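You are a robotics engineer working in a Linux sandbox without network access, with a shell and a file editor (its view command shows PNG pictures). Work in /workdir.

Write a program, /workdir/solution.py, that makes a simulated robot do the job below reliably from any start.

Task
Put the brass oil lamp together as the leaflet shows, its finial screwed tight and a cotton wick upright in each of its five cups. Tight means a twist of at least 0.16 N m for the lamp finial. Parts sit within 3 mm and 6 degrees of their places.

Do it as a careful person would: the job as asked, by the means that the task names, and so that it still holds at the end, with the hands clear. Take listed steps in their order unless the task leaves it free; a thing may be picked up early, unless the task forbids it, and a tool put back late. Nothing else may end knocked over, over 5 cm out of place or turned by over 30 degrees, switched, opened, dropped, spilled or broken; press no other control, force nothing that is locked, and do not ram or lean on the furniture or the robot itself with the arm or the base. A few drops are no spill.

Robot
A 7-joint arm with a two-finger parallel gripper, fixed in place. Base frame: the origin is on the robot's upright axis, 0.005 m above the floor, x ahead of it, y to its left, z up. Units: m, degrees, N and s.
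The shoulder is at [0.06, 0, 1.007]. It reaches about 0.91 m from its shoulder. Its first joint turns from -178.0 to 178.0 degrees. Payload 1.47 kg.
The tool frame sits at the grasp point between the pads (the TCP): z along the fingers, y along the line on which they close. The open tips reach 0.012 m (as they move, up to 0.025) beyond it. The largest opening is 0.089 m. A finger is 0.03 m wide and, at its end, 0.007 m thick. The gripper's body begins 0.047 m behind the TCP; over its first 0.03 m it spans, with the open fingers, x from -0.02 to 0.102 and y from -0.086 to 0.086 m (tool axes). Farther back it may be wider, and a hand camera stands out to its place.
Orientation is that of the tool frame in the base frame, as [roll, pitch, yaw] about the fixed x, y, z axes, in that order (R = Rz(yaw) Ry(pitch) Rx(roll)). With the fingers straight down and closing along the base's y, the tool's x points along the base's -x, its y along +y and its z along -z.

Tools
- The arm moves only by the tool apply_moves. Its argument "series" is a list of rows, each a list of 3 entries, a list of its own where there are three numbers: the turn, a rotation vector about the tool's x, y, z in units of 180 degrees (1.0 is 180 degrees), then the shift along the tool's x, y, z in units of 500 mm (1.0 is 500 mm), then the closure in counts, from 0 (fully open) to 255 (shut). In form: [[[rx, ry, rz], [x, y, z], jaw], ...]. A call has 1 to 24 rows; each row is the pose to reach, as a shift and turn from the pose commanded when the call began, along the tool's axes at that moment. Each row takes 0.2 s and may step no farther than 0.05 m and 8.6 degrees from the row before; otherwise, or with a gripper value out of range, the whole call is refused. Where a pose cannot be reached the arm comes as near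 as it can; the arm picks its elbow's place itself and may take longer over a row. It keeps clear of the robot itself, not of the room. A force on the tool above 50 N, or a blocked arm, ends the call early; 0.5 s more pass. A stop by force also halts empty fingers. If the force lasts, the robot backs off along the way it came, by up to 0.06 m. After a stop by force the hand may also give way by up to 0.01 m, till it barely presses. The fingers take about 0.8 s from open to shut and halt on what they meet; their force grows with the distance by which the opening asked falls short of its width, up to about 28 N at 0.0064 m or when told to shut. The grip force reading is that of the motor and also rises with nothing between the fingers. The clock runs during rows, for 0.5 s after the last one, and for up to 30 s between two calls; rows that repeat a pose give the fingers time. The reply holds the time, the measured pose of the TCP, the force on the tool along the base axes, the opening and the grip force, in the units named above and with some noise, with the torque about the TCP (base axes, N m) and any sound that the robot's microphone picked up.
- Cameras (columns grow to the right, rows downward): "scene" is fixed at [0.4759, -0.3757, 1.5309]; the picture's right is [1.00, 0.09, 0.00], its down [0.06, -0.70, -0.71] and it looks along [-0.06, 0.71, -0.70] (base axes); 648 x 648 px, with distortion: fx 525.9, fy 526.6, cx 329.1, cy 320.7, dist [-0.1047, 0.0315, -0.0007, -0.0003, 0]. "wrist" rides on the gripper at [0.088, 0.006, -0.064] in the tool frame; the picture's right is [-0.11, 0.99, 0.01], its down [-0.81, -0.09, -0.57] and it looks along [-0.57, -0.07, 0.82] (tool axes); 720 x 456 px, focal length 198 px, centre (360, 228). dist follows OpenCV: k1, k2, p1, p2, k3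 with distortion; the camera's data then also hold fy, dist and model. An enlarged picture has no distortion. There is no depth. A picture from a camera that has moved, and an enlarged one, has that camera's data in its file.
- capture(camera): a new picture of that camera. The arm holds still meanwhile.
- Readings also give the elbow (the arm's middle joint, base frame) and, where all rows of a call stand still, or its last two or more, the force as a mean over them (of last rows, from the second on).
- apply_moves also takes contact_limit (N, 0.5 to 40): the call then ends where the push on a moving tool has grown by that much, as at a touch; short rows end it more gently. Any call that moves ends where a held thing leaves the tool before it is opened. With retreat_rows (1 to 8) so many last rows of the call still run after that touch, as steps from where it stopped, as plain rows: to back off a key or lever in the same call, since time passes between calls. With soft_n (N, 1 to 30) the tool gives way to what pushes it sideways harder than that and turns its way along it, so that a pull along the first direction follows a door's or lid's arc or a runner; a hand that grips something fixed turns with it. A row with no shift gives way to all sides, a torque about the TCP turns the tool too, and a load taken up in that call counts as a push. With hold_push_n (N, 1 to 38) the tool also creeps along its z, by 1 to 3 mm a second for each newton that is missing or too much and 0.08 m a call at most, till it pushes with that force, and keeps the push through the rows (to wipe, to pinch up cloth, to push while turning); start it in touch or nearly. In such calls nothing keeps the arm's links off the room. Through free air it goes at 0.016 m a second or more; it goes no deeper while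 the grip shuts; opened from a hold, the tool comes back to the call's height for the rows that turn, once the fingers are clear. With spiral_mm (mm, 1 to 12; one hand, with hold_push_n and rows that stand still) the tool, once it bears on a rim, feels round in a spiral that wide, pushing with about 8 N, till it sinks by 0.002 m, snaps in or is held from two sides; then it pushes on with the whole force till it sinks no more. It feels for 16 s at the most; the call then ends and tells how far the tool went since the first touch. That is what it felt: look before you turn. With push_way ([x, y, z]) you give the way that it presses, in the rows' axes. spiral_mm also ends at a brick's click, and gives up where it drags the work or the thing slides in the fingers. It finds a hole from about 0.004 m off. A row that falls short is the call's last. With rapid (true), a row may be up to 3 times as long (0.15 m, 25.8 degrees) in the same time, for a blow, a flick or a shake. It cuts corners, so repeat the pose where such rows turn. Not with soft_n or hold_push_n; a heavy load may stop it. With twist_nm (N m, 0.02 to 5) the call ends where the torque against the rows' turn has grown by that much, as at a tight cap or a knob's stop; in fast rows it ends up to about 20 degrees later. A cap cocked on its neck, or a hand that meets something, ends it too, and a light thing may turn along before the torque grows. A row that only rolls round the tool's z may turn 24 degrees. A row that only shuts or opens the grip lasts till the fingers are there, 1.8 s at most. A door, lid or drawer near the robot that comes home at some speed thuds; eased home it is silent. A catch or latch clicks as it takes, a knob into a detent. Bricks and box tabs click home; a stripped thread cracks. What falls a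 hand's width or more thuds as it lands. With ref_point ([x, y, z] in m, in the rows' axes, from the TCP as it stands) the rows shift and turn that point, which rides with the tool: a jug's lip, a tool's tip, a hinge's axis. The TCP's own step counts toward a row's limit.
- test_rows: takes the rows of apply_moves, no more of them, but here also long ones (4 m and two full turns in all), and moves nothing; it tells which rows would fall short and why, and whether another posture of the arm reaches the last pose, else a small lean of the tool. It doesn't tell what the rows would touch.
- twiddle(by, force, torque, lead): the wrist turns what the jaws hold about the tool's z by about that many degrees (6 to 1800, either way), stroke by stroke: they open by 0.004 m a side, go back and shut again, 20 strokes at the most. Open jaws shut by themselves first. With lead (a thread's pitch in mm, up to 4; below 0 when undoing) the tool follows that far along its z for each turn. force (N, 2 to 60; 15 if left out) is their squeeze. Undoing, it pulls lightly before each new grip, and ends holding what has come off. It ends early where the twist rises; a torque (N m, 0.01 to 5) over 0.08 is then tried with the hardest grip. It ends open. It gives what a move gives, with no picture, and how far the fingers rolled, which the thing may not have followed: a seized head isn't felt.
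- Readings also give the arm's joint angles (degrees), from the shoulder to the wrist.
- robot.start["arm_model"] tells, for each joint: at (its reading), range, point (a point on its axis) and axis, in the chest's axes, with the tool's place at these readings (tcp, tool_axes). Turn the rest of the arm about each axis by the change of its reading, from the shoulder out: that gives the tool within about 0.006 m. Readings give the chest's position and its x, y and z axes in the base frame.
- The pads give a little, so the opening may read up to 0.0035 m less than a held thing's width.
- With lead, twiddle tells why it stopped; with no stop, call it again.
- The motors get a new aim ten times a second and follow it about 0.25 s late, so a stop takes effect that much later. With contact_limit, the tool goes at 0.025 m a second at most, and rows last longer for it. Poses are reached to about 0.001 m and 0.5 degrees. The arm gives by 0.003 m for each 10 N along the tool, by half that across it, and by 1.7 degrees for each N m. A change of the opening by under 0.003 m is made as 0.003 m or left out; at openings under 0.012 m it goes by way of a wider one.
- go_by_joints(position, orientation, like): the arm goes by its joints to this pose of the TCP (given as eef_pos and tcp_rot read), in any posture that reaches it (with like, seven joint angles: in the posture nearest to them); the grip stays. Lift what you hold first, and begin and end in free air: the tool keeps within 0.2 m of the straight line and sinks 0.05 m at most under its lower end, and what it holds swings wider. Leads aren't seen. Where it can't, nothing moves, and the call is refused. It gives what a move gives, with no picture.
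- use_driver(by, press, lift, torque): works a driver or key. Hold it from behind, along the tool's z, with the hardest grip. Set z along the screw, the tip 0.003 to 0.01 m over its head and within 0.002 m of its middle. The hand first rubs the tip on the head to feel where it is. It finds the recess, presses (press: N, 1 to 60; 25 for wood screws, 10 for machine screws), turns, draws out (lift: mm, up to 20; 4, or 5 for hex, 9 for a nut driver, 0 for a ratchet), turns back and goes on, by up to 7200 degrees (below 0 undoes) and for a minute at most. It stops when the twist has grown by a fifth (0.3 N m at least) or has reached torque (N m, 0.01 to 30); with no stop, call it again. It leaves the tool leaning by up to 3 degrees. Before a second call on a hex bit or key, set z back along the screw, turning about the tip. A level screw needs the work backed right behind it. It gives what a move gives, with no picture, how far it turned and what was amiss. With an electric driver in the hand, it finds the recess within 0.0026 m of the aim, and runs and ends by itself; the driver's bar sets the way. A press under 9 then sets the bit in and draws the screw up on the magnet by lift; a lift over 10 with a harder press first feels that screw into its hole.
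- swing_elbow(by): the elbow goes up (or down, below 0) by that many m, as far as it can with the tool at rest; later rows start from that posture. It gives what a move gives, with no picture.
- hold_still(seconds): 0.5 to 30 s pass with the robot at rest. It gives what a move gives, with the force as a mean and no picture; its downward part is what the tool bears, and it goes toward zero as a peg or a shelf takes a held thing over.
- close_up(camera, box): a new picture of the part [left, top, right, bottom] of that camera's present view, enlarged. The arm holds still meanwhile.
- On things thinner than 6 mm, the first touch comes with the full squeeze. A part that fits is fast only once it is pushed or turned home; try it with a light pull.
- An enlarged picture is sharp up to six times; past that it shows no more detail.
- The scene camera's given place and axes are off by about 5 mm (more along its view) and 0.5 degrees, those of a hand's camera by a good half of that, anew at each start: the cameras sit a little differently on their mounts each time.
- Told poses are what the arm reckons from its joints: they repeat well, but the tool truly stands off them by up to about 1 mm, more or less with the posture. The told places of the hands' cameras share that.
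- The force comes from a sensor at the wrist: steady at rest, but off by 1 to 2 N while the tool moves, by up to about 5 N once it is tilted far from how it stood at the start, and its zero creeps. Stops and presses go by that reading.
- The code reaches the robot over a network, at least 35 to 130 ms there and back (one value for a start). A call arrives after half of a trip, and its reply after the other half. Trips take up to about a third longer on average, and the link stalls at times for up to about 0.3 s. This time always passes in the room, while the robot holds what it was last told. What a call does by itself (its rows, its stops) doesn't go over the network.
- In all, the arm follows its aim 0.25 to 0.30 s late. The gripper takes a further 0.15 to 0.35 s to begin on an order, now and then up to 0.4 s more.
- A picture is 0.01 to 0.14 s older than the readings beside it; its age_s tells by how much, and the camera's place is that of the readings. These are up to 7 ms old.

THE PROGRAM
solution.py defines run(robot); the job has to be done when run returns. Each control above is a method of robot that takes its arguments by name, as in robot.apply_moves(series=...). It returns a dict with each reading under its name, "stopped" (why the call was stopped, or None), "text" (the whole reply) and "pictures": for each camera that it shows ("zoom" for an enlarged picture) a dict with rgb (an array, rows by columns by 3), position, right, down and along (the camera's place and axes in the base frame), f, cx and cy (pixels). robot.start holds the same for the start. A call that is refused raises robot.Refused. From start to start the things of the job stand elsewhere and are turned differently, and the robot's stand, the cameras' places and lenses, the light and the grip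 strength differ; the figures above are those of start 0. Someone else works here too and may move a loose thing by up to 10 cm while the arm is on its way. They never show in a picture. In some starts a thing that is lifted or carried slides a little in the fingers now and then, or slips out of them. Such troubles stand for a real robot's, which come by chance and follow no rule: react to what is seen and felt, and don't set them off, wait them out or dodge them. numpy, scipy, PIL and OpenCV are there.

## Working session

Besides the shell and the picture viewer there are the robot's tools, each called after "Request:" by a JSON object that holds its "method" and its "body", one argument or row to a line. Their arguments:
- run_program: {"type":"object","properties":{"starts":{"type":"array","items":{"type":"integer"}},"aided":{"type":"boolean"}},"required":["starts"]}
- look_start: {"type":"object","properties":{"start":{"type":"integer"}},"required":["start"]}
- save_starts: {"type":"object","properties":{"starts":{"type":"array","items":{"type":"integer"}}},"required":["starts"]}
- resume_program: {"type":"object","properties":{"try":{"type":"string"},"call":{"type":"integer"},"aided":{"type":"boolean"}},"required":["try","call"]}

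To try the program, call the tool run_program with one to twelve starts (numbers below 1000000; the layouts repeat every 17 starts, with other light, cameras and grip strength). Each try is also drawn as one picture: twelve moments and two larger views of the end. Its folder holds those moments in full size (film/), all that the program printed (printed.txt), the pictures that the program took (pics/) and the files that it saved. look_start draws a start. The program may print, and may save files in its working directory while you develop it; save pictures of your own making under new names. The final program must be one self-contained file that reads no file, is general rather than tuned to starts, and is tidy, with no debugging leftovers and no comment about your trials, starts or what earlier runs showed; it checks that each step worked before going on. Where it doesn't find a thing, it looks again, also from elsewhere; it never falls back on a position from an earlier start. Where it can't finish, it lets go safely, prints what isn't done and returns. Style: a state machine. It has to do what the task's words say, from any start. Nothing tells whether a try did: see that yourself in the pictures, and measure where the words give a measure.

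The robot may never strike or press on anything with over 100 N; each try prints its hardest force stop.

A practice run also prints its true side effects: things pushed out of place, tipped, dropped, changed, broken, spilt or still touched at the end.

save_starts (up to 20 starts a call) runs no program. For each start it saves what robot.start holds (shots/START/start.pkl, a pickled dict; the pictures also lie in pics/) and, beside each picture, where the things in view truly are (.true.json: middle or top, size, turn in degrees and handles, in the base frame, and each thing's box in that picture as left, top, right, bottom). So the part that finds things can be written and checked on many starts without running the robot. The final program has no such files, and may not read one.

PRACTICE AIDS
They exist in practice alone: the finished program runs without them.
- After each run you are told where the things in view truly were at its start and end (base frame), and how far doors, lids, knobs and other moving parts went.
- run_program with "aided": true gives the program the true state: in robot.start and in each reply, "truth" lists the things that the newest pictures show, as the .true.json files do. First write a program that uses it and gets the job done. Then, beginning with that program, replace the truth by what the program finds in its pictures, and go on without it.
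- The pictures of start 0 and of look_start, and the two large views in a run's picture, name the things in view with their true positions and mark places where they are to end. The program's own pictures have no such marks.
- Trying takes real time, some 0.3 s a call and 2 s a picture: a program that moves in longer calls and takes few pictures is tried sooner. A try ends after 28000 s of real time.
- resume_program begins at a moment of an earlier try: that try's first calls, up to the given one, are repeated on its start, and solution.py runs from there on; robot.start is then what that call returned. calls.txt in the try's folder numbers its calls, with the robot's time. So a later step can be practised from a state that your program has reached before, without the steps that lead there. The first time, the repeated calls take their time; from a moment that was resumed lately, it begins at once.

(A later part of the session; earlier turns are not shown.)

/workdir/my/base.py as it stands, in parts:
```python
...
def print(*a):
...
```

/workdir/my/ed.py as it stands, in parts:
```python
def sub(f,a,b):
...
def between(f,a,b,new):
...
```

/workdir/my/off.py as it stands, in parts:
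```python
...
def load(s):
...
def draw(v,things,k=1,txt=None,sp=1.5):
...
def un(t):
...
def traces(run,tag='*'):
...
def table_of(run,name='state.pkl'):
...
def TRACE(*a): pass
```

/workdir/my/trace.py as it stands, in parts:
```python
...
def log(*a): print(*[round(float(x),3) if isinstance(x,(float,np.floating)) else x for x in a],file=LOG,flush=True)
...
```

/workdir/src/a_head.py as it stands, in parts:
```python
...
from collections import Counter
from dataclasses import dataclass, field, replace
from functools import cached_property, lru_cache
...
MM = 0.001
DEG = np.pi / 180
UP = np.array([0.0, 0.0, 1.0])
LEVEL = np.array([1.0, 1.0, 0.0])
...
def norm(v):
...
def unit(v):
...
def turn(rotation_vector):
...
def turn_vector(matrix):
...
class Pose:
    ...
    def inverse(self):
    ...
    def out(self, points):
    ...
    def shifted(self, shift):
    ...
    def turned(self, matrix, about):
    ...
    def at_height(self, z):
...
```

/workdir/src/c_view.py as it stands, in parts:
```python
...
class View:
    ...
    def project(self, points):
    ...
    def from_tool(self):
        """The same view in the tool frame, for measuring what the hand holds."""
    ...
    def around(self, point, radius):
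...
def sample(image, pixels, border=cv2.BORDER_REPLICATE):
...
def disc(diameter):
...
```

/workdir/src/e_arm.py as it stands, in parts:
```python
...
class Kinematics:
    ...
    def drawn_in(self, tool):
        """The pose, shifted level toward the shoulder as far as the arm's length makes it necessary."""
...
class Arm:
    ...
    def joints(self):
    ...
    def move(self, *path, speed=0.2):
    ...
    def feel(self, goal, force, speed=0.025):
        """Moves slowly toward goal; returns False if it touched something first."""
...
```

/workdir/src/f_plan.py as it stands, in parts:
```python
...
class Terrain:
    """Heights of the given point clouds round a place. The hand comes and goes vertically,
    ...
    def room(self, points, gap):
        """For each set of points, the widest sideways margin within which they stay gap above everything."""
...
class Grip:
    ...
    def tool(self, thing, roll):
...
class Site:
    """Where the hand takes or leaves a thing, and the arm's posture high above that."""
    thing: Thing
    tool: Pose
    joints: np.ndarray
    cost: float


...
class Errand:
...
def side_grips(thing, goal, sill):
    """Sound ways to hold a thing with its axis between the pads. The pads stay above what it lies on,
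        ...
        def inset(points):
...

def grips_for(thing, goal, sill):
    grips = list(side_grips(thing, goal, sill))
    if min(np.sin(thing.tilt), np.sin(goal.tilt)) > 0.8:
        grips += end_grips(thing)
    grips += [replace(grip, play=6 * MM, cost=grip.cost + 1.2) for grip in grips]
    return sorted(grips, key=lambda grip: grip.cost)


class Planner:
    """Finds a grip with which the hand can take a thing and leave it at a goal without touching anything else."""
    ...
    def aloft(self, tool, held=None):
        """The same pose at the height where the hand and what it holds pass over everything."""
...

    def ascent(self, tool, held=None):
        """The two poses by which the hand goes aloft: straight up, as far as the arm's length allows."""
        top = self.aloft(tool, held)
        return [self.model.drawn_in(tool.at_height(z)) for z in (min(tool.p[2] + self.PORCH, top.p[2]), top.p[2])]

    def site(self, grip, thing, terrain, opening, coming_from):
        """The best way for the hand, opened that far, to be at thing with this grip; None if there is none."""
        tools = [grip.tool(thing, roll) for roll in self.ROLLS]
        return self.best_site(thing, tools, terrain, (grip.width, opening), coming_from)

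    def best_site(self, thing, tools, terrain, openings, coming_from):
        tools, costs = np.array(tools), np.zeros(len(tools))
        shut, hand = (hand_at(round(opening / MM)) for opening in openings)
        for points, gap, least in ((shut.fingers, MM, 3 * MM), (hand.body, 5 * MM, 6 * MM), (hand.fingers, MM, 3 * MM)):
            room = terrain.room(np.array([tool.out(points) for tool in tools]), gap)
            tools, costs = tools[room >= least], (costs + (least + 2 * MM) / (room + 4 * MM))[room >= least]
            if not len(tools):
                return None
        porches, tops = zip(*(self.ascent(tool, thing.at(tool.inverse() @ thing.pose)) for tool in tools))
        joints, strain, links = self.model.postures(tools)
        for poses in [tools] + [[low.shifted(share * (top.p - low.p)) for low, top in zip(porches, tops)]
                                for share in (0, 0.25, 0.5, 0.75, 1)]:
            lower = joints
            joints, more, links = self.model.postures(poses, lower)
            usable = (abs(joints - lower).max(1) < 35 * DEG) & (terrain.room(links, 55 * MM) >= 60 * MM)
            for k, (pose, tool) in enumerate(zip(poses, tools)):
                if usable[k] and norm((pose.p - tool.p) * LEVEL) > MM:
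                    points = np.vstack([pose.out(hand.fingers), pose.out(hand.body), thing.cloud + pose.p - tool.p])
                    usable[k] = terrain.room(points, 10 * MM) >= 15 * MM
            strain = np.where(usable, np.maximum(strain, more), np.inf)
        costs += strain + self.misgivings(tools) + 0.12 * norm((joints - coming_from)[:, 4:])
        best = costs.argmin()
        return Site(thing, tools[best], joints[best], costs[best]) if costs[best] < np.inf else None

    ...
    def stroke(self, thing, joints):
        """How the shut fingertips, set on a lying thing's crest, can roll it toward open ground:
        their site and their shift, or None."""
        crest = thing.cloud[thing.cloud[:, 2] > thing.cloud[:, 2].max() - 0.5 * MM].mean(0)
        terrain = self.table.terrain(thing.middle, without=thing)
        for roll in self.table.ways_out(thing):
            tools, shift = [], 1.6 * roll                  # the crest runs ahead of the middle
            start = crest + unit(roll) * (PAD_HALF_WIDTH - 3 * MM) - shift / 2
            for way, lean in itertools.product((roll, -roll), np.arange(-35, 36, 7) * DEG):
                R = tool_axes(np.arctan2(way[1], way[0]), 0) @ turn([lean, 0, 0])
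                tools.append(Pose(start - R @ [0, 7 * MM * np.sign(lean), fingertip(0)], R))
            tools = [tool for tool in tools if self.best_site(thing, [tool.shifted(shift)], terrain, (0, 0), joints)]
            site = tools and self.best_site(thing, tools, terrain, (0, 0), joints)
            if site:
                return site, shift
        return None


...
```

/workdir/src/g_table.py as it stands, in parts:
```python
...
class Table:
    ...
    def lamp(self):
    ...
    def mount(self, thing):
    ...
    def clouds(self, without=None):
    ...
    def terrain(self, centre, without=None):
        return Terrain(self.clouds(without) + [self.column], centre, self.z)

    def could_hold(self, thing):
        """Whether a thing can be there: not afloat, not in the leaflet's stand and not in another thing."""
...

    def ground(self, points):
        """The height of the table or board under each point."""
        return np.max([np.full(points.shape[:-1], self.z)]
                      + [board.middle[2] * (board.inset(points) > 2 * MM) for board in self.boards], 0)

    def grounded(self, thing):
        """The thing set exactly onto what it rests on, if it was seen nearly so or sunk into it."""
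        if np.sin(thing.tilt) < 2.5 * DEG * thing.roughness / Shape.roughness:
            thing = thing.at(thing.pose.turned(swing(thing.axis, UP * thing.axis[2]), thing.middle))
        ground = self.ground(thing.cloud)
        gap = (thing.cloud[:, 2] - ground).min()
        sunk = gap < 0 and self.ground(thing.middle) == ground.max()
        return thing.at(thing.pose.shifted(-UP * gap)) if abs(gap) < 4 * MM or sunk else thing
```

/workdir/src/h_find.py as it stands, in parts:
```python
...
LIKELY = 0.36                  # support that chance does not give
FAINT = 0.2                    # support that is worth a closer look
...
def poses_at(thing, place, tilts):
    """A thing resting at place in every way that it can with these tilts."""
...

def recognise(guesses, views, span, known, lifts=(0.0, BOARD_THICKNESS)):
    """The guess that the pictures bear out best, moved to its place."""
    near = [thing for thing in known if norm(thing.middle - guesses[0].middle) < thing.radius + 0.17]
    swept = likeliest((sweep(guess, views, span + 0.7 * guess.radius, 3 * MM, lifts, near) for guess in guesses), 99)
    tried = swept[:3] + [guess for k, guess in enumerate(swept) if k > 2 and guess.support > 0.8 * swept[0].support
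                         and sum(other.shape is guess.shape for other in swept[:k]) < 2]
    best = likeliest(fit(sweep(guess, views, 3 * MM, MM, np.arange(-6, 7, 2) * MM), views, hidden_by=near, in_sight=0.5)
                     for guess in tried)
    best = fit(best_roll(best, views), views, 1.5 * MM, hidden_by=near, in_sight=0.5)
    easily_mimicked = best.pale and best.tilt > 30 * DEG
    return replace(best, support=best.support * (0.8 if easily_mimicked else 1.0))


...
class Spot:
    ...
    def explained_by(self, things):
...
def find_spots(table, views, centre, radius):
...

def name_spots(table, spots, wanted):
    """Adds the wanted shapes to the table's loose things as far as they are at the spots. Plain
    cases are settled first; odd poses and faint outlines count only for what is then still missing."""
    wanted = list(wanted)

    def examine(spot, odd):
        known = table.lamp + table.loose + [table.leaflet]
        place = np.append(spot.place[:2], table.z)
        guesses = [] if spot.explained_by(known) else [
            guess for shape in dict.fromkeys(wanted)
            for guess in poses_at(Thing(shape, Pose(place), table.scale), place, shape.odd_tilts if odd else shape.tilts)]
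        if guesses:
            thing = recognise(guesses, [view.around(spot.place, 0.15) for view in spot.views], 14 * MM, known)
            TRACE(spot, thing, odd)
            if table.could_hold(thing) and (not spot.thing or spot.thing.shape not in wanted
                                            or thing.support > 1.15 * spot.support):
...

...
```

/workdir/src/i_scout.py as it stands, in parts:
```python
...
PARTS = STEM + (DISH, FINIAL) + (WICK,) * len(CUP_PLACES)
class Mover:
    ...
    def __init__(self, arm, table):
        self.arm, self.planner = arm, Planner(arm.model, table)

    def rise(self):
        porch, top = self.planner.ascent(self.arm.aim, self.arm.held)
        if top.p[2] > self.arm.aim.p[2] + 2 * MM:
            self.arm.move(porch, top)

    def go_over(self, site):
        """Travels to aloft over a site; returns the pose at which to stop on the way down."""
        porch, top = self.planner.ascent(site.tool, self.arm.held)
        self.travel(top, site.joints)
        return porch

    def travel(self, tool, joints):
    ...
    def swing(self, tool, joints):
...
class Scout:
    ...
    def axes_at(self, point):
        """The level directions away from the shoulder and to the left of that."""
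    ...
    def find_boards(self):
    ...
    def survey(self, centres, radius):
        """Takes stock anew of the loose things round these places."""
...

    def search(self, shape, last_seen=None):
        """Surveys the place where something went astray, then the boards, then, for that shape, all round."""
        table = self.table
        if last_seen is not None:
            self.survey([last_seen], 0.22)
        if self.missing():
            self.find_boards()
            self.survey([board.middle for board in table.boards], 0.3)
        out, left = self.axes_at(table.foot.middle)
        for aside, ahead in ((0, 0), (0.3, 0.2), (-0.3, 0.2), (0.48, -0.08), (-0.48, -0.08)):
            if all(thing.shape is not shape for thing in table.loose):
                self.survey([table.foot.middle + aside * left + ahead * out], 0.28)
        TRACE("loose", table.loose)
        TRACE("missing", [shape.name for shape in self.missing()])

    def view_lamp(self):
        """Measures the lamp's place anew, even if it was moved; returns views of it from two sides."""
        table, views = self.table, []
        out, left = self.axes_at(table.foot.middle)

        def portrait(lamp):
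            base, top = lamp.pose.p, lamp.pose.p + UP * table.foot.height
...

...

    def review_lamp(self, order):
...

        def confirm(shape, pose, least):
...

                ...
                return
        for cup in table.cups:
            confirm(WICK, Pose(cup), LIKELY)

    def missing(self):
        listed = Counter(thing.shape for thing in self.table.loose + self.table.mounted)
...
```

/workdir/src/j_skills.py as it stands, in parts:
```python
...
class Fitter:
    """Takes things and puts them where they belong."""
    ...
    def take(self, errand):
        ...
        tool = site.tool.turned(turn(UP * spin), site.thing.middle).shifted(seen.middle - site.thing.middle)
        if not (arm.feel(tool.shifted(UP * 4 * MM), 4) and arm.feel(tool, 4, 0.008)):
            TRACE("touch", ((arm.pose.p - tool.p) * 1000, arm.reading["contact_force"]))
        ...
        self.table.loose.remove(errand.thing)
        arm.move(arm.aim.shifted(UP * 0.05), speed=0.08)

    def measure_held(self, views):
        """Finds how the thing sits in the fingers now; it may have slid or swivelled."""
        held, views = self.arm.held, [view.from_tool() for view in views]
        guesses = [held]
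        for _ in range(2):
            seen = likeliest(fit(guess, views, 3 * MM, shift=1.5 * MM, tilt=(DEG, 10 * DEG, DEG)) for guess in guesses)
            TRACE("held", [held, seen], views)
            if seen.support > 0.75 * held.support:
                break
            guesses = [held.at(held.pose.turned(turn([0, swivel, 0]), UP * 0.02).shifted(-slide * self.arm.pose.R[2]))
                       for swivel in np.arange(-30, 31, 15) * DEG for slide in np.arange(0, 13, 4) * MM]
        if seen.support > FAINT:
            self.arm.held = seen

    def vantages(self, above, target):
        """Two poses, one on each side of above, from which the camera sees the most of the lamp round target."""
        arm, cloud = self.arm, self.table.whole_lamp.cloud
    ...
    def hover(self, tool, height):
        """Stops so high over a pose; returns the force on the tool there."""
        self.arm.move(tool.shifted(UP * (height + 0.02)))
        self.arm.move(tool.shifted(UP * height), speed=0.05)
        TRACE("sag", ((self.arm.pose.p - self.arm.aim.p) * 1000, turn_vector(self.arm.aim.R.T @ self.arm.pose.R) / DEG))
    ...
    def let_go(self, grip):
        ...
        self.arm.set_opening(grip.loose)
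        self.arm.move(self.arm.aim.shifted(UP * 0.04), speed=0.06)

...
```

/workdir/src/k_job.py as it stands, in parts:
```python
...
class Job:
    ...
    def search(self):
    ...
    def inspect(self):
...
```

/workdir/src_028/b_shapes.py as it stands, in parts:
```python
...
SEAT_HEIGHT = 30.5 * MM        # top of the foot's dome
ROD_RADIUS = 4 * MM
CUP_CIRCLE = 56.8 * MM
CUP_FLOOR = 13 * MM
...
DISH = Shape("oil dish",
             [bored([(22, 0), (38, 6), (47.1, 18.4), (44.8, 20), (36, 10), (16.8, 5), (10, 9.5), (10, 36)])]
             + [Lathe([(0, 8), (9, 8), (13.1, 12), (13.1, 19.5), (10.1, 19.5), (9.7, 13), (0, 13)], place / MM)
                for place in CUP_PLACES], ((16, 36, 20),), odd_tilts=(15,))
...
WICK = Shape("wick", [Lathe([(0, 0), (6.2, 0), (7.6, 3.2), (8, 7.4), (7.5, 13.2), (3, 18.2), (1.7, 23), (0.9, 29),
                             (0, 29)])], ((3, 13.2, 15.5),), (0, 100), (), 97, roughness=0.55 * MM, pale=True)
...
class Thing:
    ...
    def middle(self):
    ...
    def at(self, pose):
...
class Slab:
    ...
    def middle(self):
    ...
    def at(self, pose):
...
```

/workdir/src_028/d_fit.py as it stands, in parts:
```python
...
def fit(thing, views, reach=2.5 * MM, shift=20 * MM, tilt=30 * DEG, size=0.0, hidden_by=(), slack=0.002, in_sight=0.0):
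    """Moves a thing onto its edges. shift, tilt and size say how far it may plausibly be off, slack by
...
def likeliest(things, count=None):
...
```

View /tmp/a.jpg

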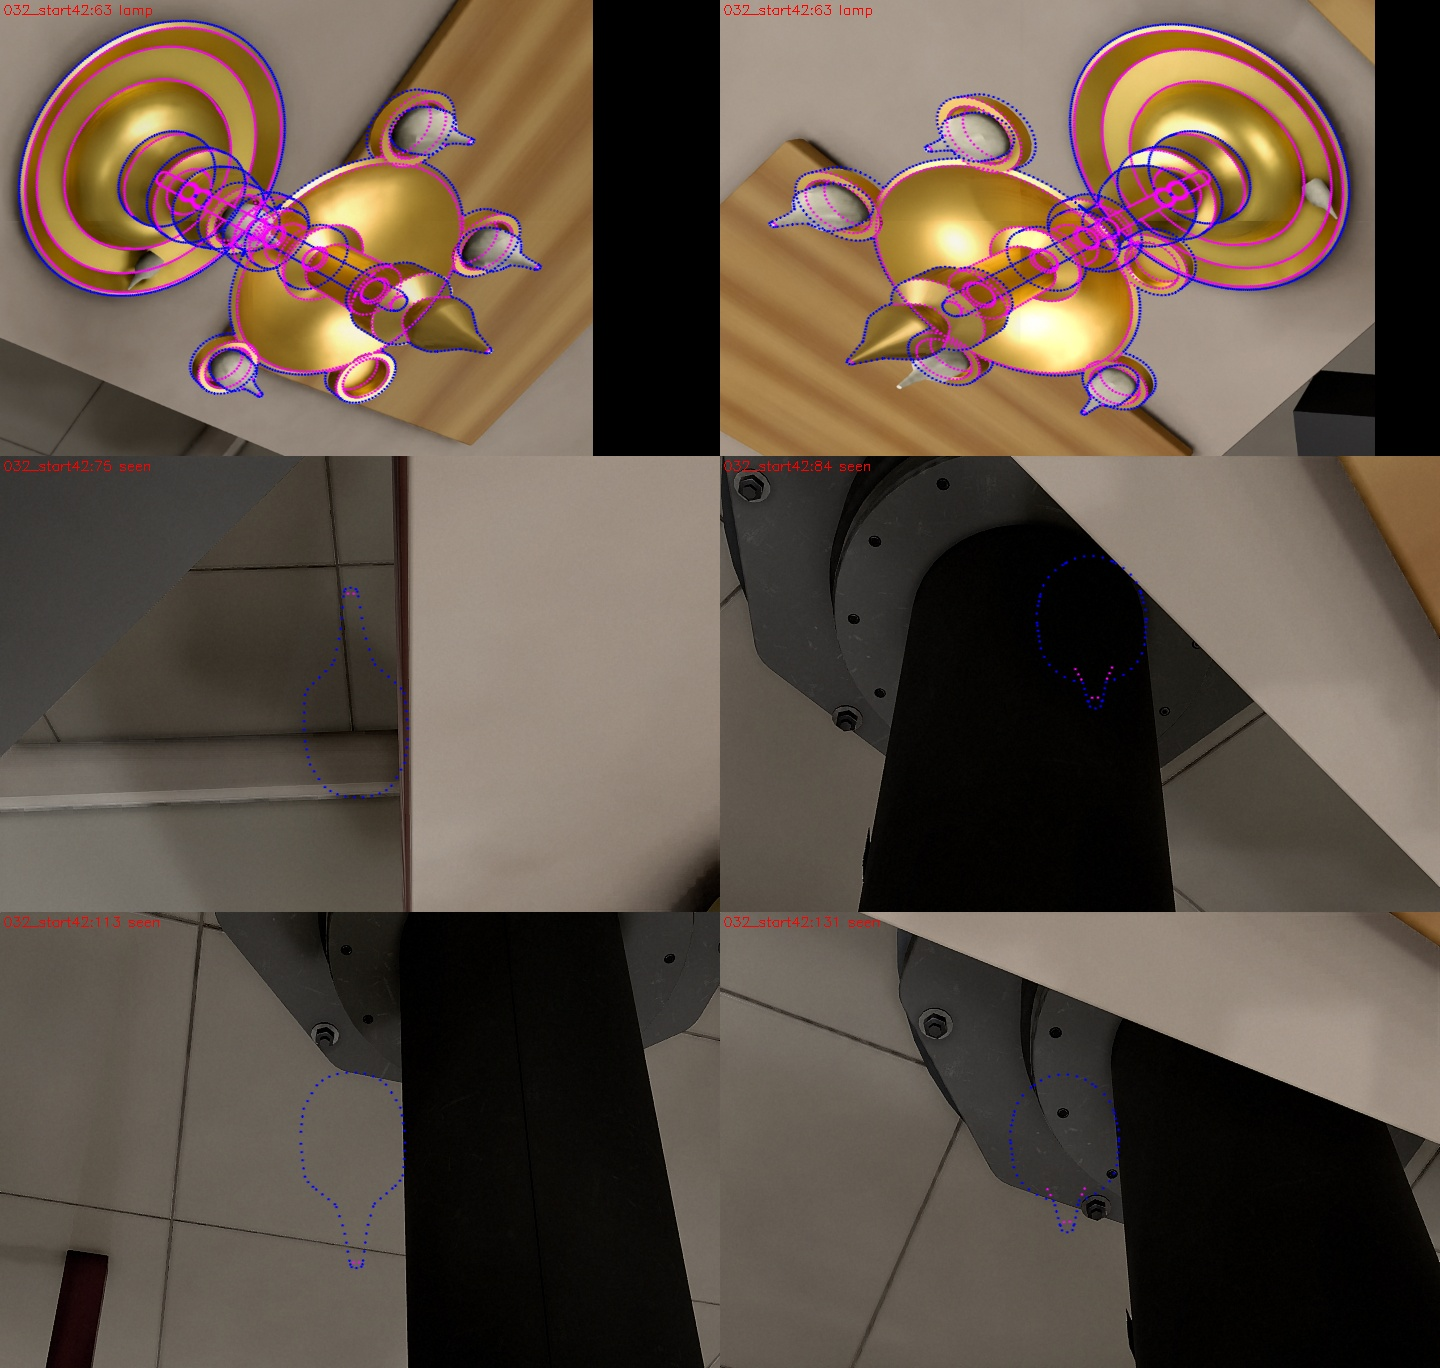

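```bash
cd /workdir && python3 - <<'E'
import glob,re,collections,numpy as np
S=collections.defaultdict(list);C=collections.defaultdict(list);A=[];H=collections.defaultdict(list)
for f in sorted(glob.glob('runs/03[12]_start*/log.txt')+glob.glob('runs/02[68]_start*/log.txt')):
    for l in open(f):
        r=f.split('/')[1][4:]
        if ' seen ' in l and '@' in l: m=re.findall(r'([a-z ]+)@.*?sup ([\d.]+)',l);S[m[1][0].strip()].append((float(m[1][1]),float(m[0][1]),r))
        if ' held ' in l and '@' in l: m=re.findall(r'([a-z ]+)@.*?sup ([\d.]+)',l);H[m[1][0].strip()].append((float(m[1][1]),r))
        m=re.search(r"confirm \('(\w+).*?', ([\d.]+), array\(\[(.*?)\]\), (\d+)",l)
        if m: C[m[1]].append((float(m[2]),round(float(np.linalg.norm([float(x) for x in m[3].split(',')][:2])),1),int(m[4]),r))
        m=re.search(r"confirm ([\d.]+)$",l)
        if m: A.append(float(m[1]))
for k,v in S.items(): print('seen',k,len(v),sorted(v)[:9])
for k,v in H.items(): print('held',k,len(v),sorted(v)[:5])
for k,v in C.items(): print('conf',k,len(v),sorted(v)[:4],max(x[1] for x in v),max(x[2] for x in v))
print(sorted(A)[-10:])
E
```

```text
seen bell 24 [(0.81, 0.79, 'start55'), (0.82, 0.85, 'start9'), (0.85, 0.87, 'start2'), (0.85, 0.88, 'start48'), (0.86, 0.89, 'start44'), (0.86, 0.9, 'start50'), (0.87, 0.87, 'start46'), (0.88, 0.84, 'start13'), (0.88, 0.84, 'start9')]
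seen wide collar 25 [(0.84, 0.78, 'start0'), (0.85, 0.83, 'start7'), (0.89, 0.8, 'start13'), (0.89, 0.83, 'start2'), (0.9, 0.8, 'start46'), (0.9, 0.81, 'start6'), (0.9, 0.82, 'start1'), (0.91, 0.75, 'start55'), (0.91, 0.84, 'start37')]
seen vase 20 [(0.8, 0.78, 'start50'), (0.8, 0.84, 'start0'), (0.81, 0.78, 'start1'), (0.81, 0.84, 'start55'), (0.82, 0.82, 'start13'), (0.84, 0.81, 'start6'), (0.84, 0.83, 'start7'), (0.85, 0.82, 'start9'), (0.86, 0.81, 'start6')]
seen narrow collar 21 [(0.85, 0.8, 'start0'), (0.87, 0.82, 'start49'), (0.88, 0.83, 'start50'), (0.88, 0.85, 'start42'), (0.89, 0.79, 'start1'), (0.9, 0.8, 'start6'), (0.9, 0.81, 'start6'), (0.9, 0.82, 'start13'), (0.91, 0.8, 'start46')]
seen neck 22 [(0.81, 0.63, 'start55'), (0.83, 0.69, 'start55'), (0.85, 0.73, 'start6'), (0.87, 0.77, 'start50'), (0.88, 0.76, 'start0'), (0.89, 0.77, 'start4'), (0.89, 0.77, 'start4'), (0.9, 0.68, 'start55'), (0.9, 0.77, 'start9')]
seen oil dish 22 [(0.39, 0.42, 'start0'), (0.53, 0.72, 'start1'), (0.61, 0.72, 'start4'), (0.63, 0.7, 'start46'), (0.63, 0.7, 'start55'), (0.63, 0.72, 'start7'), (0.63, 0.74, 'start9'), (0.64, 0.71, 'start7'), (0.67, 0.69, 'start13')]
seen finial 29 [(0.1, 0.38, 'start4'), (0.1, 0.7, 'start4'), (0.11, 0.38, 'start4'), (0.15, 0.37, 'start4'), (0.53, 0.6, 'start1'), (0.55, 0.66, 'start1'), (0.55, 0.66, 'start55'), (0.57, 0.64, 'start11'), (0.58, 0.61, 'start11')]
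seen wick 94 [(0.19, 0.37, 'start42'), (0.24, 0.42, 'start42'), (0.28, 0.38, 'start42'), (0.3, 0.43, 'start42'), (0.32, 0.5, 'start6'), (0.38, 0.5, 'start0'), (0.45, 0.47, 'start0'), (0.48, 0.49, 'start6'), (0.55, 0.55, 'start48')]
held bell 25 [(0.47, 'start13'), (0.47, 'start13'), (0.65, 'start7'), (0.68, 'start7'), (0.81, 'start1')]
held wide collar 24 [(0.72, 'start37'), (0.72, 'start49'), (0.72, 'start49'), (0.73, 'start13'), (0.73, 'start4')]
held vase 20 [(0.67, 'start9'), (0.68, 'start0'), (0.75, 'start13'), (0.79, 'start1'), (0.79, 'start55')]
held narrow collar 22 [(0.42, 'start1'), (0.42, 'start1'), (0.68, 'start6'), (0.68, 'start6'), (0.7, 'start2')]
held neck 21 [(0.61, 'start55'), (0.69, 'start13'), (0.69, 'start7'), (0.73, 'start1'), (0.75, 'start6')]
held oil dish 20 [(0.4, 'start0'), (0.54, 'start4'), (0.6, 'start46'), (0.6, 'start7'), (0.62, 'start44')]
held finial 22 [(0.52, 'start11'), (0.58, 'start55'), (0.63, 'start9'), (0.67, 'start1'), (0.67, 'start2')]
held wick 98 [(0.19, 'start55'), (0.46, 'start55'), (0.49, 'start46'), (0.51, 'start44'), (0.52, 'start46')]
conf bell 19 [(0.71, 0.0, 0, 'start46'), (0.75, 0.4, 0, 'start13'), (0.75, 0.4, 0, 'start55'), (0.77, 0.3, 0, 'start6')] 0.7 0
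conf wide 19 [(0.8, 0.1, 1, 'start46'), (0.82, 0.3, 0, 'start13'), (0.82, 0.5, 0, 'start37'), (0.82, 0.7, 0, 'start9')] 0.7 1
conf vase 17 [(0.71, 0.9, 0, 'start9'), (0.72, 0.4, 0, 'start13'), (0.72, 0.6, 0, 'start1'), (0.73, 0.4, 0, 'start46')] 0.9 0
conf narr 17 [(0.8, 0.4, 0, 'start55'), (0.8, 0.6, 0, 'start4'), (0.82, 0.6, 0, 'start4'), (0.83, 0.5, 0, 'start13')] 0.7 1
conf neck 17 [(0.76, 0.9, 0, 'start46'), (0.8, 0.6, 0, 'start55'), (0.82, 0.4, 0, 'start50'), (0.82, 0.6, 0, 'start2')] 0.9 0
conf oil 164 [(0.44, 0.5, 0, 'start6'), (0.44, 0.6, 0, 'start46'), (0.45, 0.4, 0, 'start6'), (0.45, 0.5, 0, 'start48')] 0.7 1
conf fini 121 [(0.57, 0.4, 0, 'start46'), (0.58, 0.1, 0, 'start9'), (0.58, 0.3, 0, 'start46'), (0.58, 0.4, 0, 'start46')] 0.5 1
conf wick 274 [(0.36, 0.6, 5, 'start50'), (0.37, 0.2, 1, 'start13'), (0.39, 0.1, 6, 'start50'), (0.41, 0.4, 7, 'start50')] 1.9 7
[0.33, 0.33, 0.33, 0.33, 0.33, 0.33, 0.33, 0.34, 0.34, 0.35]
```

```bash
cd /workdir && python3 - <<'E'
import glob,re
for f in sorted(glob.glob('runs/03[12]_start*/log.txt')+glob.glob('runs/02[68]_start*/log.txt')):
    o=[];cur=None
    for l in open(f):
        if "confirm ('fini" in l: cur=[];o.append(cur);continue
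        m=re.search(r"confirm \('wick', ([\d.]+), array\(\[(.*?)\]\), (\d+)",l)
        if m and cur is not None: cur.append('%2d'%round(100*float(m[1]))+('!' if int(m[3])>5 else '*'))
        m=re.search(r"confirm ([\d.]+)$",l)
        if m and cur is not None: cur.append('%2d '%round(100*float(m[1])))
        if 'STATE' in l: cur=None
    if o: print(f.split('/')[1][9:].ljust(2),' | '.join(''.join(c) for c in o[1:8]))
E
python3 my/brief.py runs/031_start6 runs/026_start0 | grep -E "^wick|##" | cut -c1-60
```

```text
1  19 19 22 24 29  | 75*22 21 24 25  | 74*22 17 23 83* | 74*19 22 85*84* | 76*79*20 84*81* | 76*78*85*85*85*
2  26 24 25 26 33  | 26 25 22 26 34  | 76*23 23 25 33  | 77*26 87*26 33  | 76*23 89*87*33  | 75*25 88*86*70* | 77*86*90*88*73*
9  14 15 16 22 17  | 13 64*16 22 17  | 69*63*17 22 18  | 68*59*17 83*17  | 71*62*78*82*14  | 69*61*77*81*16  | 66*58*79*82*86*
11 18 18 24 23 24  | 23 18 26 83*26  | 75*19 24 84*25  | 74*20 24 83*78* | 75*18 89*84*80* | 75*86*88*83*80*
13 30 28 29 26 37* | 30 29 28 87*32  | 31 29 84*87*32  | 29 31 82*87*88* | 75*27 82*87*87* | 75*82*83*86*87*
4  24 21 26 28 32  | 23 20 27 28 31  | 83*23 28 27 30  | 84*22 28 29 81* | 82*20 28 89*81* | 84*20 89*89*80* | 84*88*89*88*82*
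5  23 29 24 32 27  | 80*29 22 33 24  | 78*31 81*32 23  | 80*28 81*32 82* | 78*27 82*87*83* | 78*84*84*86*82*
6  15 14 13 24 18  | 16 67*14 23 18  | 64*66*14 24 18  | 65*68*17 76*17  | 66*68*77*78*17  | 66*67*78*78*83*
42 20 23 26 26 25  | 22 18 25 26 81* | 85*22 27 28 80* | 81*20 26 27 81* | 83*21 83*25 80* | 82*88*81*24 81* | 81*90*81*26 82*
44 18 15 24 19 17  | 16 21 26 18 82* | 86*19 25 18 82* | 85*88*25 16 81* | 85*89*25 87*81* | 84*89*82*87*80*
46 22 19 17 25 23  | 20 18 16 24 22  | 21 19 16 83*23  | 73*19 16 84*23  | 62*61*16 84*24  | 70*66*89*85*22  | 69*63*88*86*84*
48 14 23 26 26 17  | 17 23 26 87*16  | 19 23 24 86*78* | 84*23 26 86*77* | 84*90*26 86*79* | 83*88*81*85*80*
49 23 20 30 32 24  | 87*22 29 32 25  | 88*86*29 31 22  | 87*88*28 32 87* | 88*86*88*32 88* | 88*86*88*84*87*
50 28 28 25 27 41! | 85*28 22 24 39! | 82*29 84*29 36* | 83*25 85*86*35  | 83*27 84*86*84* | 84*87*85*86*84*
55 24 21 23 28 26  | 25 21 25 28 27  | 82*18 25 28 26  | 83*20 26 26 74* | 84*22 24 88*67* | 83*19 87*86*76* | 83*87*86*87*77*
## runs/031_start6
wick 4 10: seen40 (-0.8,0.1,0.0) -0d .32 | shut -0.2 | aim41
wick 0 0: seen44 (-0.4,0.1,0.0) 0d .86 | shut -0.2 | aim45 (
wick 0 0: seen48 (-0.2,0.3,0.0) 0d .77 | shut -0.6 | aim49 (
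wick 0 0: seen52 (-0.3,0.2,-0.1) 0d .86 | shut -0.6 | aim53 
wick 0 0: seen56 (0.0,-0.1,-0.1) 0d .48 | shut -0.2 | aim57 
## runs/026_start0
wick 0 0: seen39 (0.5,0.5,-0.1) 0d .77 | shut -0.2 | aim40 (
wick 0 0: seen43 (0.5,0.3,-0.1) 0d .80 | shut -0.2 | aim44 (
wick 0 0: seen53 (0.6,0.3,0.0) 0d .84 | shut -0.9 | aim54 (-
wick 0 -10: seen57 (0.0,0.0,-0.1) 0d .38 | shut -0.2 | aim58
wick 0 -10: seen61 (-0.1,-0.3,0.0) 0d .45 | shut -0.2 | aim6
```

```bash
cd /workdir && cp -r src src_032 && cat my/ed.py && python3 - <<'E'
exec(open('/workdir/my/ed.py').read())
F='f_plan'
import inspect
print(inspect.signature(sub))
E
cat my/par.sh; nproc
```

```text
def sub(f,a,b):
    f='/workdir/src/'+f;s=open(f).read();assert s.count(a)==1,(f,s.count(a),a);open(f,'w').write(s.replace(a,b))
def between(f,a,b,new):
    f='/workdir/src/'+f;s=open(f).read();i=s.index(a);j=s.index(b,i+1) if b else len(s);open(f,'w').write(s[:i]+new+s[j:])
(f, a, b)
#!/bin/bash
export OMP_NUM_THREADS=1 OPENBLAS_NUM_THREADS=1
f=$1;shift;a=("$@");n=${#a[@]};h=$(((n+1)/2))
python3 $f ${a[@]:0:$h} > /tmp/o1 2>&1 &
python3 $f ${a[@]:$h} > /tmp/o2 2>&1
wait;cat /tmp/o1 /tmp/o2
2
```

```bash
cd /workdir && python3 - <<'E'
exec(open('/workdir/my/ed.py').read())
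F='f_plan.py'
between(F,'class Terrain:','    def room(','''class Terrain:
    """Heights of the given point clouds round a place, as seen along the way by which the hand comes
    and goes. So where the hand clears these heights, its whole way is clear."""
    CELL = 1.5 * MM
    MARGINS = np.array([3, 6, 9, 15, 24, 39, 60]) * MM

    def __init__(self, clouds, centre, floor, way=UP, radius=0.42):
        self.centre, self.way, self.side = centre, way, int(2 * radius / self.CELL)
        self.from_above = Terrain(clouds, centre, floor) if way[:2].any() else self
        heights = np.full((self.side, self.side), floor, np.float32)
        for cloud in clouds:
            cloud = cloud[abs(self._offsets(cloud)).max(1) < radius - self.MARGINS[-1] - 3 * self.CELL]
            np.maximum.at(heights.ravel(), self._cells(cloud), cloud[:, 2].astype(np.float32))
        self.levels = []
        for growth in np.diff(self.MARGINS, prepend=0):
            heights = cv2.dilate(heights, disc(2 * round(growth / self.CELL) + 1))
            self.levels.append(heights.ravel())

    def _offsets(self, points):
        offsets = points - self.centre
        return offsets[..., :2] - offsets[..., 2:] * self.way[:2]

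    def _cells(self, points):
        cells = np.clip(self._offsets(points) / self.CELL + self.side / 2, 0, self.side - 1).astype(np.int32)
        return cells[..., 0] * self.side + cells[..., 1]

''')
E
grep -n "from_above" src/*.py
```

```text
src/f_plan.py:11:        self.from_above = Terrain(clouds, centre, floor) if way[:2].any() else self
```

```bash
cd /workdir && python3 - <<'E'
exec(open('/workdir/my/ed.py').read())
F='f_plan.py'
sub(F,"self.from_above = Terrain(clouds, centre, floor) if way[:2].any() else self","self.from_above = Terrain(clouds, centre, floor) if way[:2].any() else None")
sub(F,'''    """Where the hand takes or leaves a thing, and the arm's posture high above that."""
    thing: Thing
    tool: Pose
''','''    """Where the hand takes or leaves a thing, its way up from there, and the arm's posture high above."""
    thing: Thing
    tool: Pose
    way: np.ndarray
''')
between(F,'    def ascent(','    def site(','''    def ascent(self, tool, way, held):
        """The two poses by which the hand goes aloft: along that way, then straight up, as far as the arm's
        length allows."""
        height = self.aloft(tool, held).p[2]
        porch = tool.shifted(way * min(self.PORCH, height - tool.p[2]))
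        return self.model.drawn_in(porch), self.model.drawn_in(porch.at_height(height))

''')
sub(F,'''        porches, tops = zip(*(self.ascent(tool, thing.at(tool.inverse() @ thing.pose)) for tool in tools))
''','''        way, terrain = terrain.way, terrain.from_above or terrain
        porches, tops = zip(*(self.ascent(tool, way, thing.at(tool.inverse() @ thing.pose)) for tool in tools))
''')
sub(F,"Site(thing, tools[best], joints[best]","Site(thing, tools[best], way, joints[best]")
sub(F,"np.arange(-35, 36, 7) * DEG):","np.arange(-49, 50, 7) * DEG):")
sub(F,'''def grips_for(thing, goal, sill):
    grips = list(side_grips(thing, goal, sill))
    if min(np.sin(thing.tilt), np.sin(goal.tilt)) > 0.8:
''','''def skewed_grips(grip):
    """A wick's ball can also be taken askew."""
    held = grip.held
    ball = held.pose.out(UP * np.mean(held.shape.bands[0][:2]) * MM * held.scale)
    for skew in np.array([-50, -25, 25, 50]) * DEG:
        pose = held.pose.turned(turn(skew * np.cross(held.axis, [0, 1, 0])), ball)
        yield replace(grip, held=held.at(pose), cost=grip.cost + 3 * abs(skew))


def grips_for(thing, goal, sill):
    grips = list(side_grips(thing, goal, sill))
    if min(np.sin(thing.tilt), np.sin(goal.tilt)) > 0.8:
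        grips += [skewed for grip in grips if thing.shape is WICK for skewed in skewed_grips(grip)]
''')
F='g_table.py'
sub(F,'''        return Terrain(self.clouds(without) + [self.column], centre, self.z)
''','''        """The ground round a place. The way up from it is vertical, but leads outward from under the dish."""
        offset = centre - self.foot.pose.p
        sheltered = bool(self.cups) and norm(offset) < self.foot.radius
        return Terrain(self.clouds(without) + [self.column], centre, self.z, UP + 0.8 * sheltered * unit(offset * LEVEL))
''')
between(F,'    def ground(','    def grounded','''    def ground(self, points):
        """The height of the table, a board or the foot's tray under each point."""
        tray = self.z + TRAY_FLOOR * self.scale * (norm((points - self.foot.pose.p)[..., :2]) < 0.85 * self.foot.radius)
        return np.max([tray] + [board.middle[2] * (board.inset(points) > 2 * MM) for board in self.boards], 0)

''')
sub('b_shapes.py','ROD_RADIUS = 4 * MM\n','TRAY_FLOOR = 5 * MM\n')
F='i_scout.py'
sub(F,'''Planner(arm.model, table)

    def rise(self):
        porch, top = self.planner.ascent(self.arm.aim, self.arm.held)
        if top.p[2] > self.arm.aim.p[2] + 2 * MM:
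            self.arm.move(porch, top)
''','''Planner(arm.model, table)
        self.way = UP              # by which the hand leaves its present place

    def rise(self):
        porch, top = self.planner.ascent(self.arm.aim, self.way, self.arm.held)
        if top.p[2] > self.arm.aim.p[2] + 2 * MM:
            self.arm.move(porch, top)
        self.way = UP
''')
sub(F,'''self.planner.ascent(site.tool, self.arm.held)
        self.travel(top, site.joints)
''','''self.planner.ascent(site.tool, site.way, self.arm.held)
        self.travel(top, site.joints)
        self.way = site.way
''')
F='j_skills.py'
sub(F,"arm.feel(tool.shifted(UP * 4 * MM), 4) and arm.feel(tool, 4, 0.008)","arm.feel(tool.shifted(site.way * 4 * MM), 4) and arm.feel(tool, 4, 0.008)")
sub(F,"arm.move(arm.aim.shifted(UP * 0.05), speed=0.08)","arm.move(arm.aim.shifted(site.way * 0.05), speed=0.08)")
sub(F,'''tool.shifted(UP * (height + 0.02)))
        self.arm.move(tool.shifted(UP * height), speed=0.05)''','''tool.shifted(self.mover.way * (height + 0.02)))
        self.arm.move(tool.shifted(self.mover.way * height), speed=0.05)''')
sub(F,"self.arm.move(self.arm.aim.shifted(UP * 0.04), speed=0.06)","self.arm.move(self.arm.aim.shifted(self.mover.way * 0.04), speed=0.06)")
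E
cat > my/t20.py <<'E'
# things seen on the foot in lamp views; colour of wicks in cups
exec(open('/workdir/my/off.py').read())
def hue(thing,view):
    w=sample(view.warmth,view.project(thing.cloud)[None]).mean()
    return 1-w if thing.pale else w
for r in sys.argv[1:]:
    L=traces(r,'lamp');T=table_of(r,'state0.pkl');o=[]
    for k in (0,3,6,len(L)-3,len(L)-1):
        what,views=L[k];T.foot=what[0];T.mounted=[];T.loose=[]
        for t in what[1:-1]: T.mount(t)
        if k<len(L)-1:
            T.mounted=[]
            for t in L[k+1][0][1:-1]: T.mount(t)
        t0=time.time();sp=find_spots(T,views,T.foot.pose.p,T.foot.radius+.01);n=len(sp)
        sp=[s for s in sp if not s.explained_by(T.lamp[1:])];best={}
        for s in sp:
            place=np.append(s.place[:2],T.z)
            for sh in dict.fromkeys(PARTS[len(T.mounted):]+(WICK,)):
                if sh is DISH: continue
                g=list(poses_at(Thing(sh,Pose(place),T.scale),place,sh.tilts+sh.odd_tilts))
                t=recognise(g,[v.around(s.place,.15) for v in views],14*MM,T.lamp)
                if T.could_hold(t) and t.support>best.get(sh.name[:3],(0,))[0]: best[sh.name[:3]]=(round(t.support,2),round(t.tilt/DEG),round(norm((t.middle-T.foot.pose.p)[:2])*1000))
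        print(r[9:],len(T.mounted),n,len(sp),{k:v for k,v in best.items() if v[0]>.28},'%.0fs'%(time.time()-t0),[tuple(round(100*float(hue(Thing(WICK,Pose(c),T.scale),v))) for v in views) for c in T.cups] if k==len(L)-3 else '',flush=True)
E
bash my/par.sh my/t20.py 032_start42 032_start50 031_start13 032_start46 031_start6 028_start9
```

```text
42 1 5 2 {} 8s 
42 4 8 4 {} 7s 
42 6 8 1 {} 2s 
42 11 8 3 {'wic': (0.69, 85, 65)} 2s [(74, 75), (69, 50), (75, 70), (0, 0), (70, 77)]
42 11 11 5 {'wic': (0.7, 86, 65)} 3s 
50 1 6 3 {} 11s 
50 4 9 4 {} 7s 
50 7 8 3 {} 2s 
50 10 8 3 {} 2s [(77, 75), (0, 9), (73, 76), (78, 76), (0, 0)]
50 11 7 4 {} 2s 
13 1 4 1 {} 4s 
13 4 10 6 {} 10s 
13 7 8 3 {} 2s 
13 10 9 3 {} 2s [(0, 24), (1, 12), (76, 76), (74, 69), (76, 9)]
13 11 8 3 {} 2s 
46 1 5 2 {'vas': (0.3, 57, 10)} 7s 
46 4 12 6 {} 10s 
46 7 9 4 {} 2s 
46 10 10 3 {} 1s [(71, 73), (72, 70), (0, 0), (65, 74), (0, 0)]
46 11 9 3 {} 2s 
6 1 4 2 {} 6s 
6 4 10 7 {} 10s 
6 7 8 3 {} 1s 
6 10 7 3 {} 1s [(69, 67), (64, 73), (8, 0), (77, 70), (0, 0)]
6 11 6 3 {} 2s 
9 0 6 6 {} 26s 
9 3 8 2 {} 5s 
9 6 9 2 {} 3s 
9 11 10 2 {} 2s [(76, 76), (82, 75), (75, 76), (73, 79), (0, 0)]
9 11 8 2 {} 2s 
```

```bash
cd /workdir && python3 - <<'E'
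exec(open('/workdir/my/ed.py').read())
F='h_find.py'
sub(F,'''def name_spots(table, spots, wanted):
''','''def name_spots(table, spots, wanted, on_foot=False):
''')
sub(F,"guesses = [] if spot.explained_by(known) else [","guesses = [] if spot.explained_by(known[1:] if on_foot else known) else [")
sub(F,'''def recognise(''','''def paleness(thing, views):
    """What share of a thing looks like cotton, in the view that shows most of that."""
    return 1 - min(sample(view.warmth, view.project(thing.cloud)[None]).mean() for view in views)


def recognise(''')
F='i_scout.py'
between(F,'    def search(self','    def view_lamp','''    def search(self, shape, last_seen=None):
        """Surveys the place where something went astray, the boards, the foot's tray and then, for that
        shape, all round."""
        table = self.table
        if last_seen is not None:
            self.survey([last_seen], 0.22)
        if self.missing():
            self.find_boards()
            self.survey([board.middle for board in table.boards], 0.3)
        if self.missing():
            spots = find_spots(table, self.view_lamp(), table.foot.pose.p, table.foot.radius + 0.01)
            name_spots(table, spots, self.missing(), on_foot=True)
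        out, left = self.axes_at(table.foot.middle)
        for aside, ahead in ((0, 0), (0.3, 0.2), (-0.3, 0.2), (0.48, -0.08), (-0.48, -0.08)):
            if all(thing.shape is not shape for thing in table.loose):
                with suppress(Refusal):
                    self.survey([table.foot.middle + aside * left + ahead * out], 0.28)
        TRACE("loose", table.loose)
        TRACE("missing", [shape.name for shape in self.missing()])

''')
sub(F,'''        for cup in table.cups:
            confirm(WICK, Pose(cup), LIKELY)
''','''        for cup in table.cups:
            if paleness(Thing(WICK, Pose(cup), table.scale), views) > 0.4:
                confirm(WICK, Pose(cup), LIKELY)
''')
sub('a_head.py','from dataclasses','from contextlib import suppress\nfrom dataclasses')
F='j_skills.py'
between(F,'    def measure_held','    def vantages','''    def measure_held(self, views):
        """Finds how the thing sits in the fingers now; it may have slid or swivelled."""
        held, views = self.arm.held, [view.from_tool() for view in views]
        leeway = dict(reach=3 * MM, shift=1.5 * MM, tilt=np.radians([10 if held.shape is WICK else 1, 10, 1]))
        seen = fit(held, views, **leeway)
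        TRACE("held", [held, seen], views)
        if seen.support < 0.75 * held.support:
            poses = (held.pose.turned(turn([0, swivel, 0]), UP * 0.02).shifted(-slide * self.arm.pose.R[2])
                     for swivel in np.arange(-30, 31, 15) * DEG for slide in np.arange(0, 13, 4) * MM)
            moved = likeliest(fit(held.at(pose), views, **leeway) for pose in poses)
            TRACE("held", [held, moved], views)
            seen = moved if moved.support > 1.15 * seen.support else seen
        if seen.support > FAINT:
            self.arm.held = seen

''')
E
cat > my/t21.py <<'E'
exec(open('/workdir/my/off.py').read())
class A: pass
for r in sys.argv[1:]:
    o=[];last=None
    for (h,s),views in traces(r,'held'):
        if h.shape is not WICK or (last is not None and norm(last-views[0].pose.p)==0): continue
        last=views[0].pose.p
        f=Fitter.__new__(Fitter);f.arm=A();f.arm.held=h;f.arm.pose=views[-1].tool;f.measure_held(views);n=f.arm.held
        o.append(f'{((n.pose.p-h.pose.p)*1000).round(1)}{(turn_vector(swing(h.axis,n.axis))/DEG).round()} {s.support:.2f}>{n.support:.2f}')
    print(r[9:],' | '.join(o).replace('  ',' '))
E
bash my/par.sh my/t21.py 032_start{42,44,46,48,55} 031_start{13,6}
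```

```text
42 [ 0.8 -0.3 1.5][ 0. -1. 0.] 0.81>0.81 | [-0.5 -0.3 -0.5][ 0. -0. -0.] 0.76>0.76 | [-0.3 -0.3 -0.5][-0. 0. 0.] 0.80>0.81 | [-0.6 -0.5 -0.5][ 1. -1. -0.] 0.82>0.82
44 [-0.6 0.3 -0.4][-0. -1. -0.] 0.83>0.83 | [-0.5 0.4 -0.4][-0. -1. -0.] 0.83>0.84 | [ 1.7 -1.7 1.6][9. 1. 0.] 0.51>0.81 | [-0.2 0.2 0.7][ 0. -2. 0.] 0.75>0.75 | [-0.8 -0.5 0.2][ 3. -2. 0.] 0.71>0.83 | [0.7 0.3 1.4][-0. 0. 0.] 0.68>0.68
46 [ 0.3 -0.6 1. ][ 6. -2. -0.] 0.49>0.81 | [ 0.1 -0.2 0. ][3. 1. 2.] 0.56>0.58 | [-0. -0. -0.1][0. 0. 0.] 0.52>0.54 | [ 0. -0.1 0.6][ 2. -1. 0.] 0.78>0.77 | [-0.2 0.3 0.7][ 0. -4. -0.] 0.83>0.82 | [0.4 0.3 1.3][ 0. -2. -0.] 0.78>0.78 | [0.3 0.1 0.7][ 1. -1. 0.] 0.76>0.76 | [0.4 0.2 0.7][ 1. -1. 0.] 0.79>0.79
48 [ 0.3 0.9 -0.3][-4. 2. 0.] 0.70>0.82 | [-0.1 0.6 0. ][-1. -1. 0.] 0.76>0.75 | [-0.1 0.4 0.1][-1. -1. 0.] 0.83>0.82 | [-0.1 0.5 0.1][-1. -0. 0.] 0.76>0.76 | [-0.  0.4 -0.1][-0. -0. 0.] 0.79>0.80
55 [-0.3 0.1 -0.2][-0. 2. -0.] 0.73>0.75 | [ 1.2 1.2 -3.6][ 0. 24. -1.] 0.19>0.45 | [ 0.6 0.3 -0.3][-1. 1. 1.] 0.76>0.79 | [-0.2 0. -0.2][-0. -0. 0.] 0.82>0.82 | [-0.1 0.1 -0.2][-0. 0. -0.] 0.82>0.82 | [-0.5 0.2 -0.4][-0. -1. 0.] 0.78>0.77
13 [ 0. -0.1 -0.2][ 1. 0. -0.] 0.79>0.79 | [-0.2 0. -0.2][-0. 0. -0.] 0.76>0.76 | [-0.  0.1 -0.1][-0. -0. -0.] 0.83>0.82 | [ 0.1 -0. -0.1][-0. 1. 0.] 0.71>0.71 | [-0.8 -0.2 0. ][ 0. -2. 0.] 0.77>0.76
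6 [-0.5 -0.2 -0. ][-3. -3. -0.] 0.62>0.64 | [-0.2 -0.4 -0.5][-0. -0. -0.] 0.68>0.67 | [ 0.1 -0.4 -0.2][-0. 0. -0.] 0.72>0.70 | [-0.4 -0.6 -0.3][ 0. -0. -0.] 0.79>0.78 | [-0.3 -0.4 -0.1][-0. -1. -0.] 0.74>0.74
```

```bash
cd /workdir && cat > /tmp/w.py <<'E'
exec(open('/workdir/my/off.py').read())
class A: pass
ims=[]
for n in (56,61,62):
    d=pickle.load(open(f'/workdir/runs/032_start55/d0{n}_held.pkl','rb'));(h,s),views=un(d['what']),un(d['views'])
    f=Fitter.__new__(Fitter);f.arm=A();f.arm.held=h;f.arm.pose=views[-1].tool;f.measure_held(views)
    print(h.pose.p,h.axis,s.pose.p,s.axis,f.arm.held.pose.p,f.arm.held.axis)
    for t in ([h] if n==56 else [h,f.arm.held] if n==61 else [s]):
        v=views[0].from_tool().around(h.middle,.03);ims.append(cv2.resize(draw(v,[t],2),(380,380)))
cv2.imwrite('/tmp/a.jpg',np.hstack(ims))
E
python3 /tmp/w.py; grep -A4 " 62 held" runs/032_start55/log.txt | cut -c1-200
```

```text
[ 0.02 -0.    0.02] [-0.87  0.    0.5 ] [0.02 0.   0.02] [-0.85  0.    0.52] [0.02 0.   0.02] [-0.85  0.    0.52]
[-0.02  0.    0.02] [ 0.99 -0.    0.17] [-0.02 -0.    0.02] [0.98 0.   0.18] [-0.02  0.    0.02] [ 0.97 -0.01 -0.24]
[-0.02  0.    0.02] [ 0.99 -0.    0.17] [-0.03  0.    0.02] [ 1.   -0.    0.09] [-0.02  0.    0.02] [ 0.97 -0.01 -0.24]
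[1512s] 62 held wick@[-8.1 -0.  21.5] tilt 80.2 s 0.944 sup 0.90 | wick@[-15.4   1.2  20.9] tilt 84.7 s 0.944 sup 0.46
[1517s]  sag (array([-0.24,  0.05,  0.5 ]), array([-0.  , -0.02,  0.06]))
[1523s]  STATE ('inspect', 969.7, 293)
[1535s] 63 lamp foot@[458.9   6.2 842.9] tilt 0.0 s 0.944 sup 0.66
[1536s]  confirm ('oil ', 0.53, array([ 0.2, -0.4,  0.1]), 0)
```

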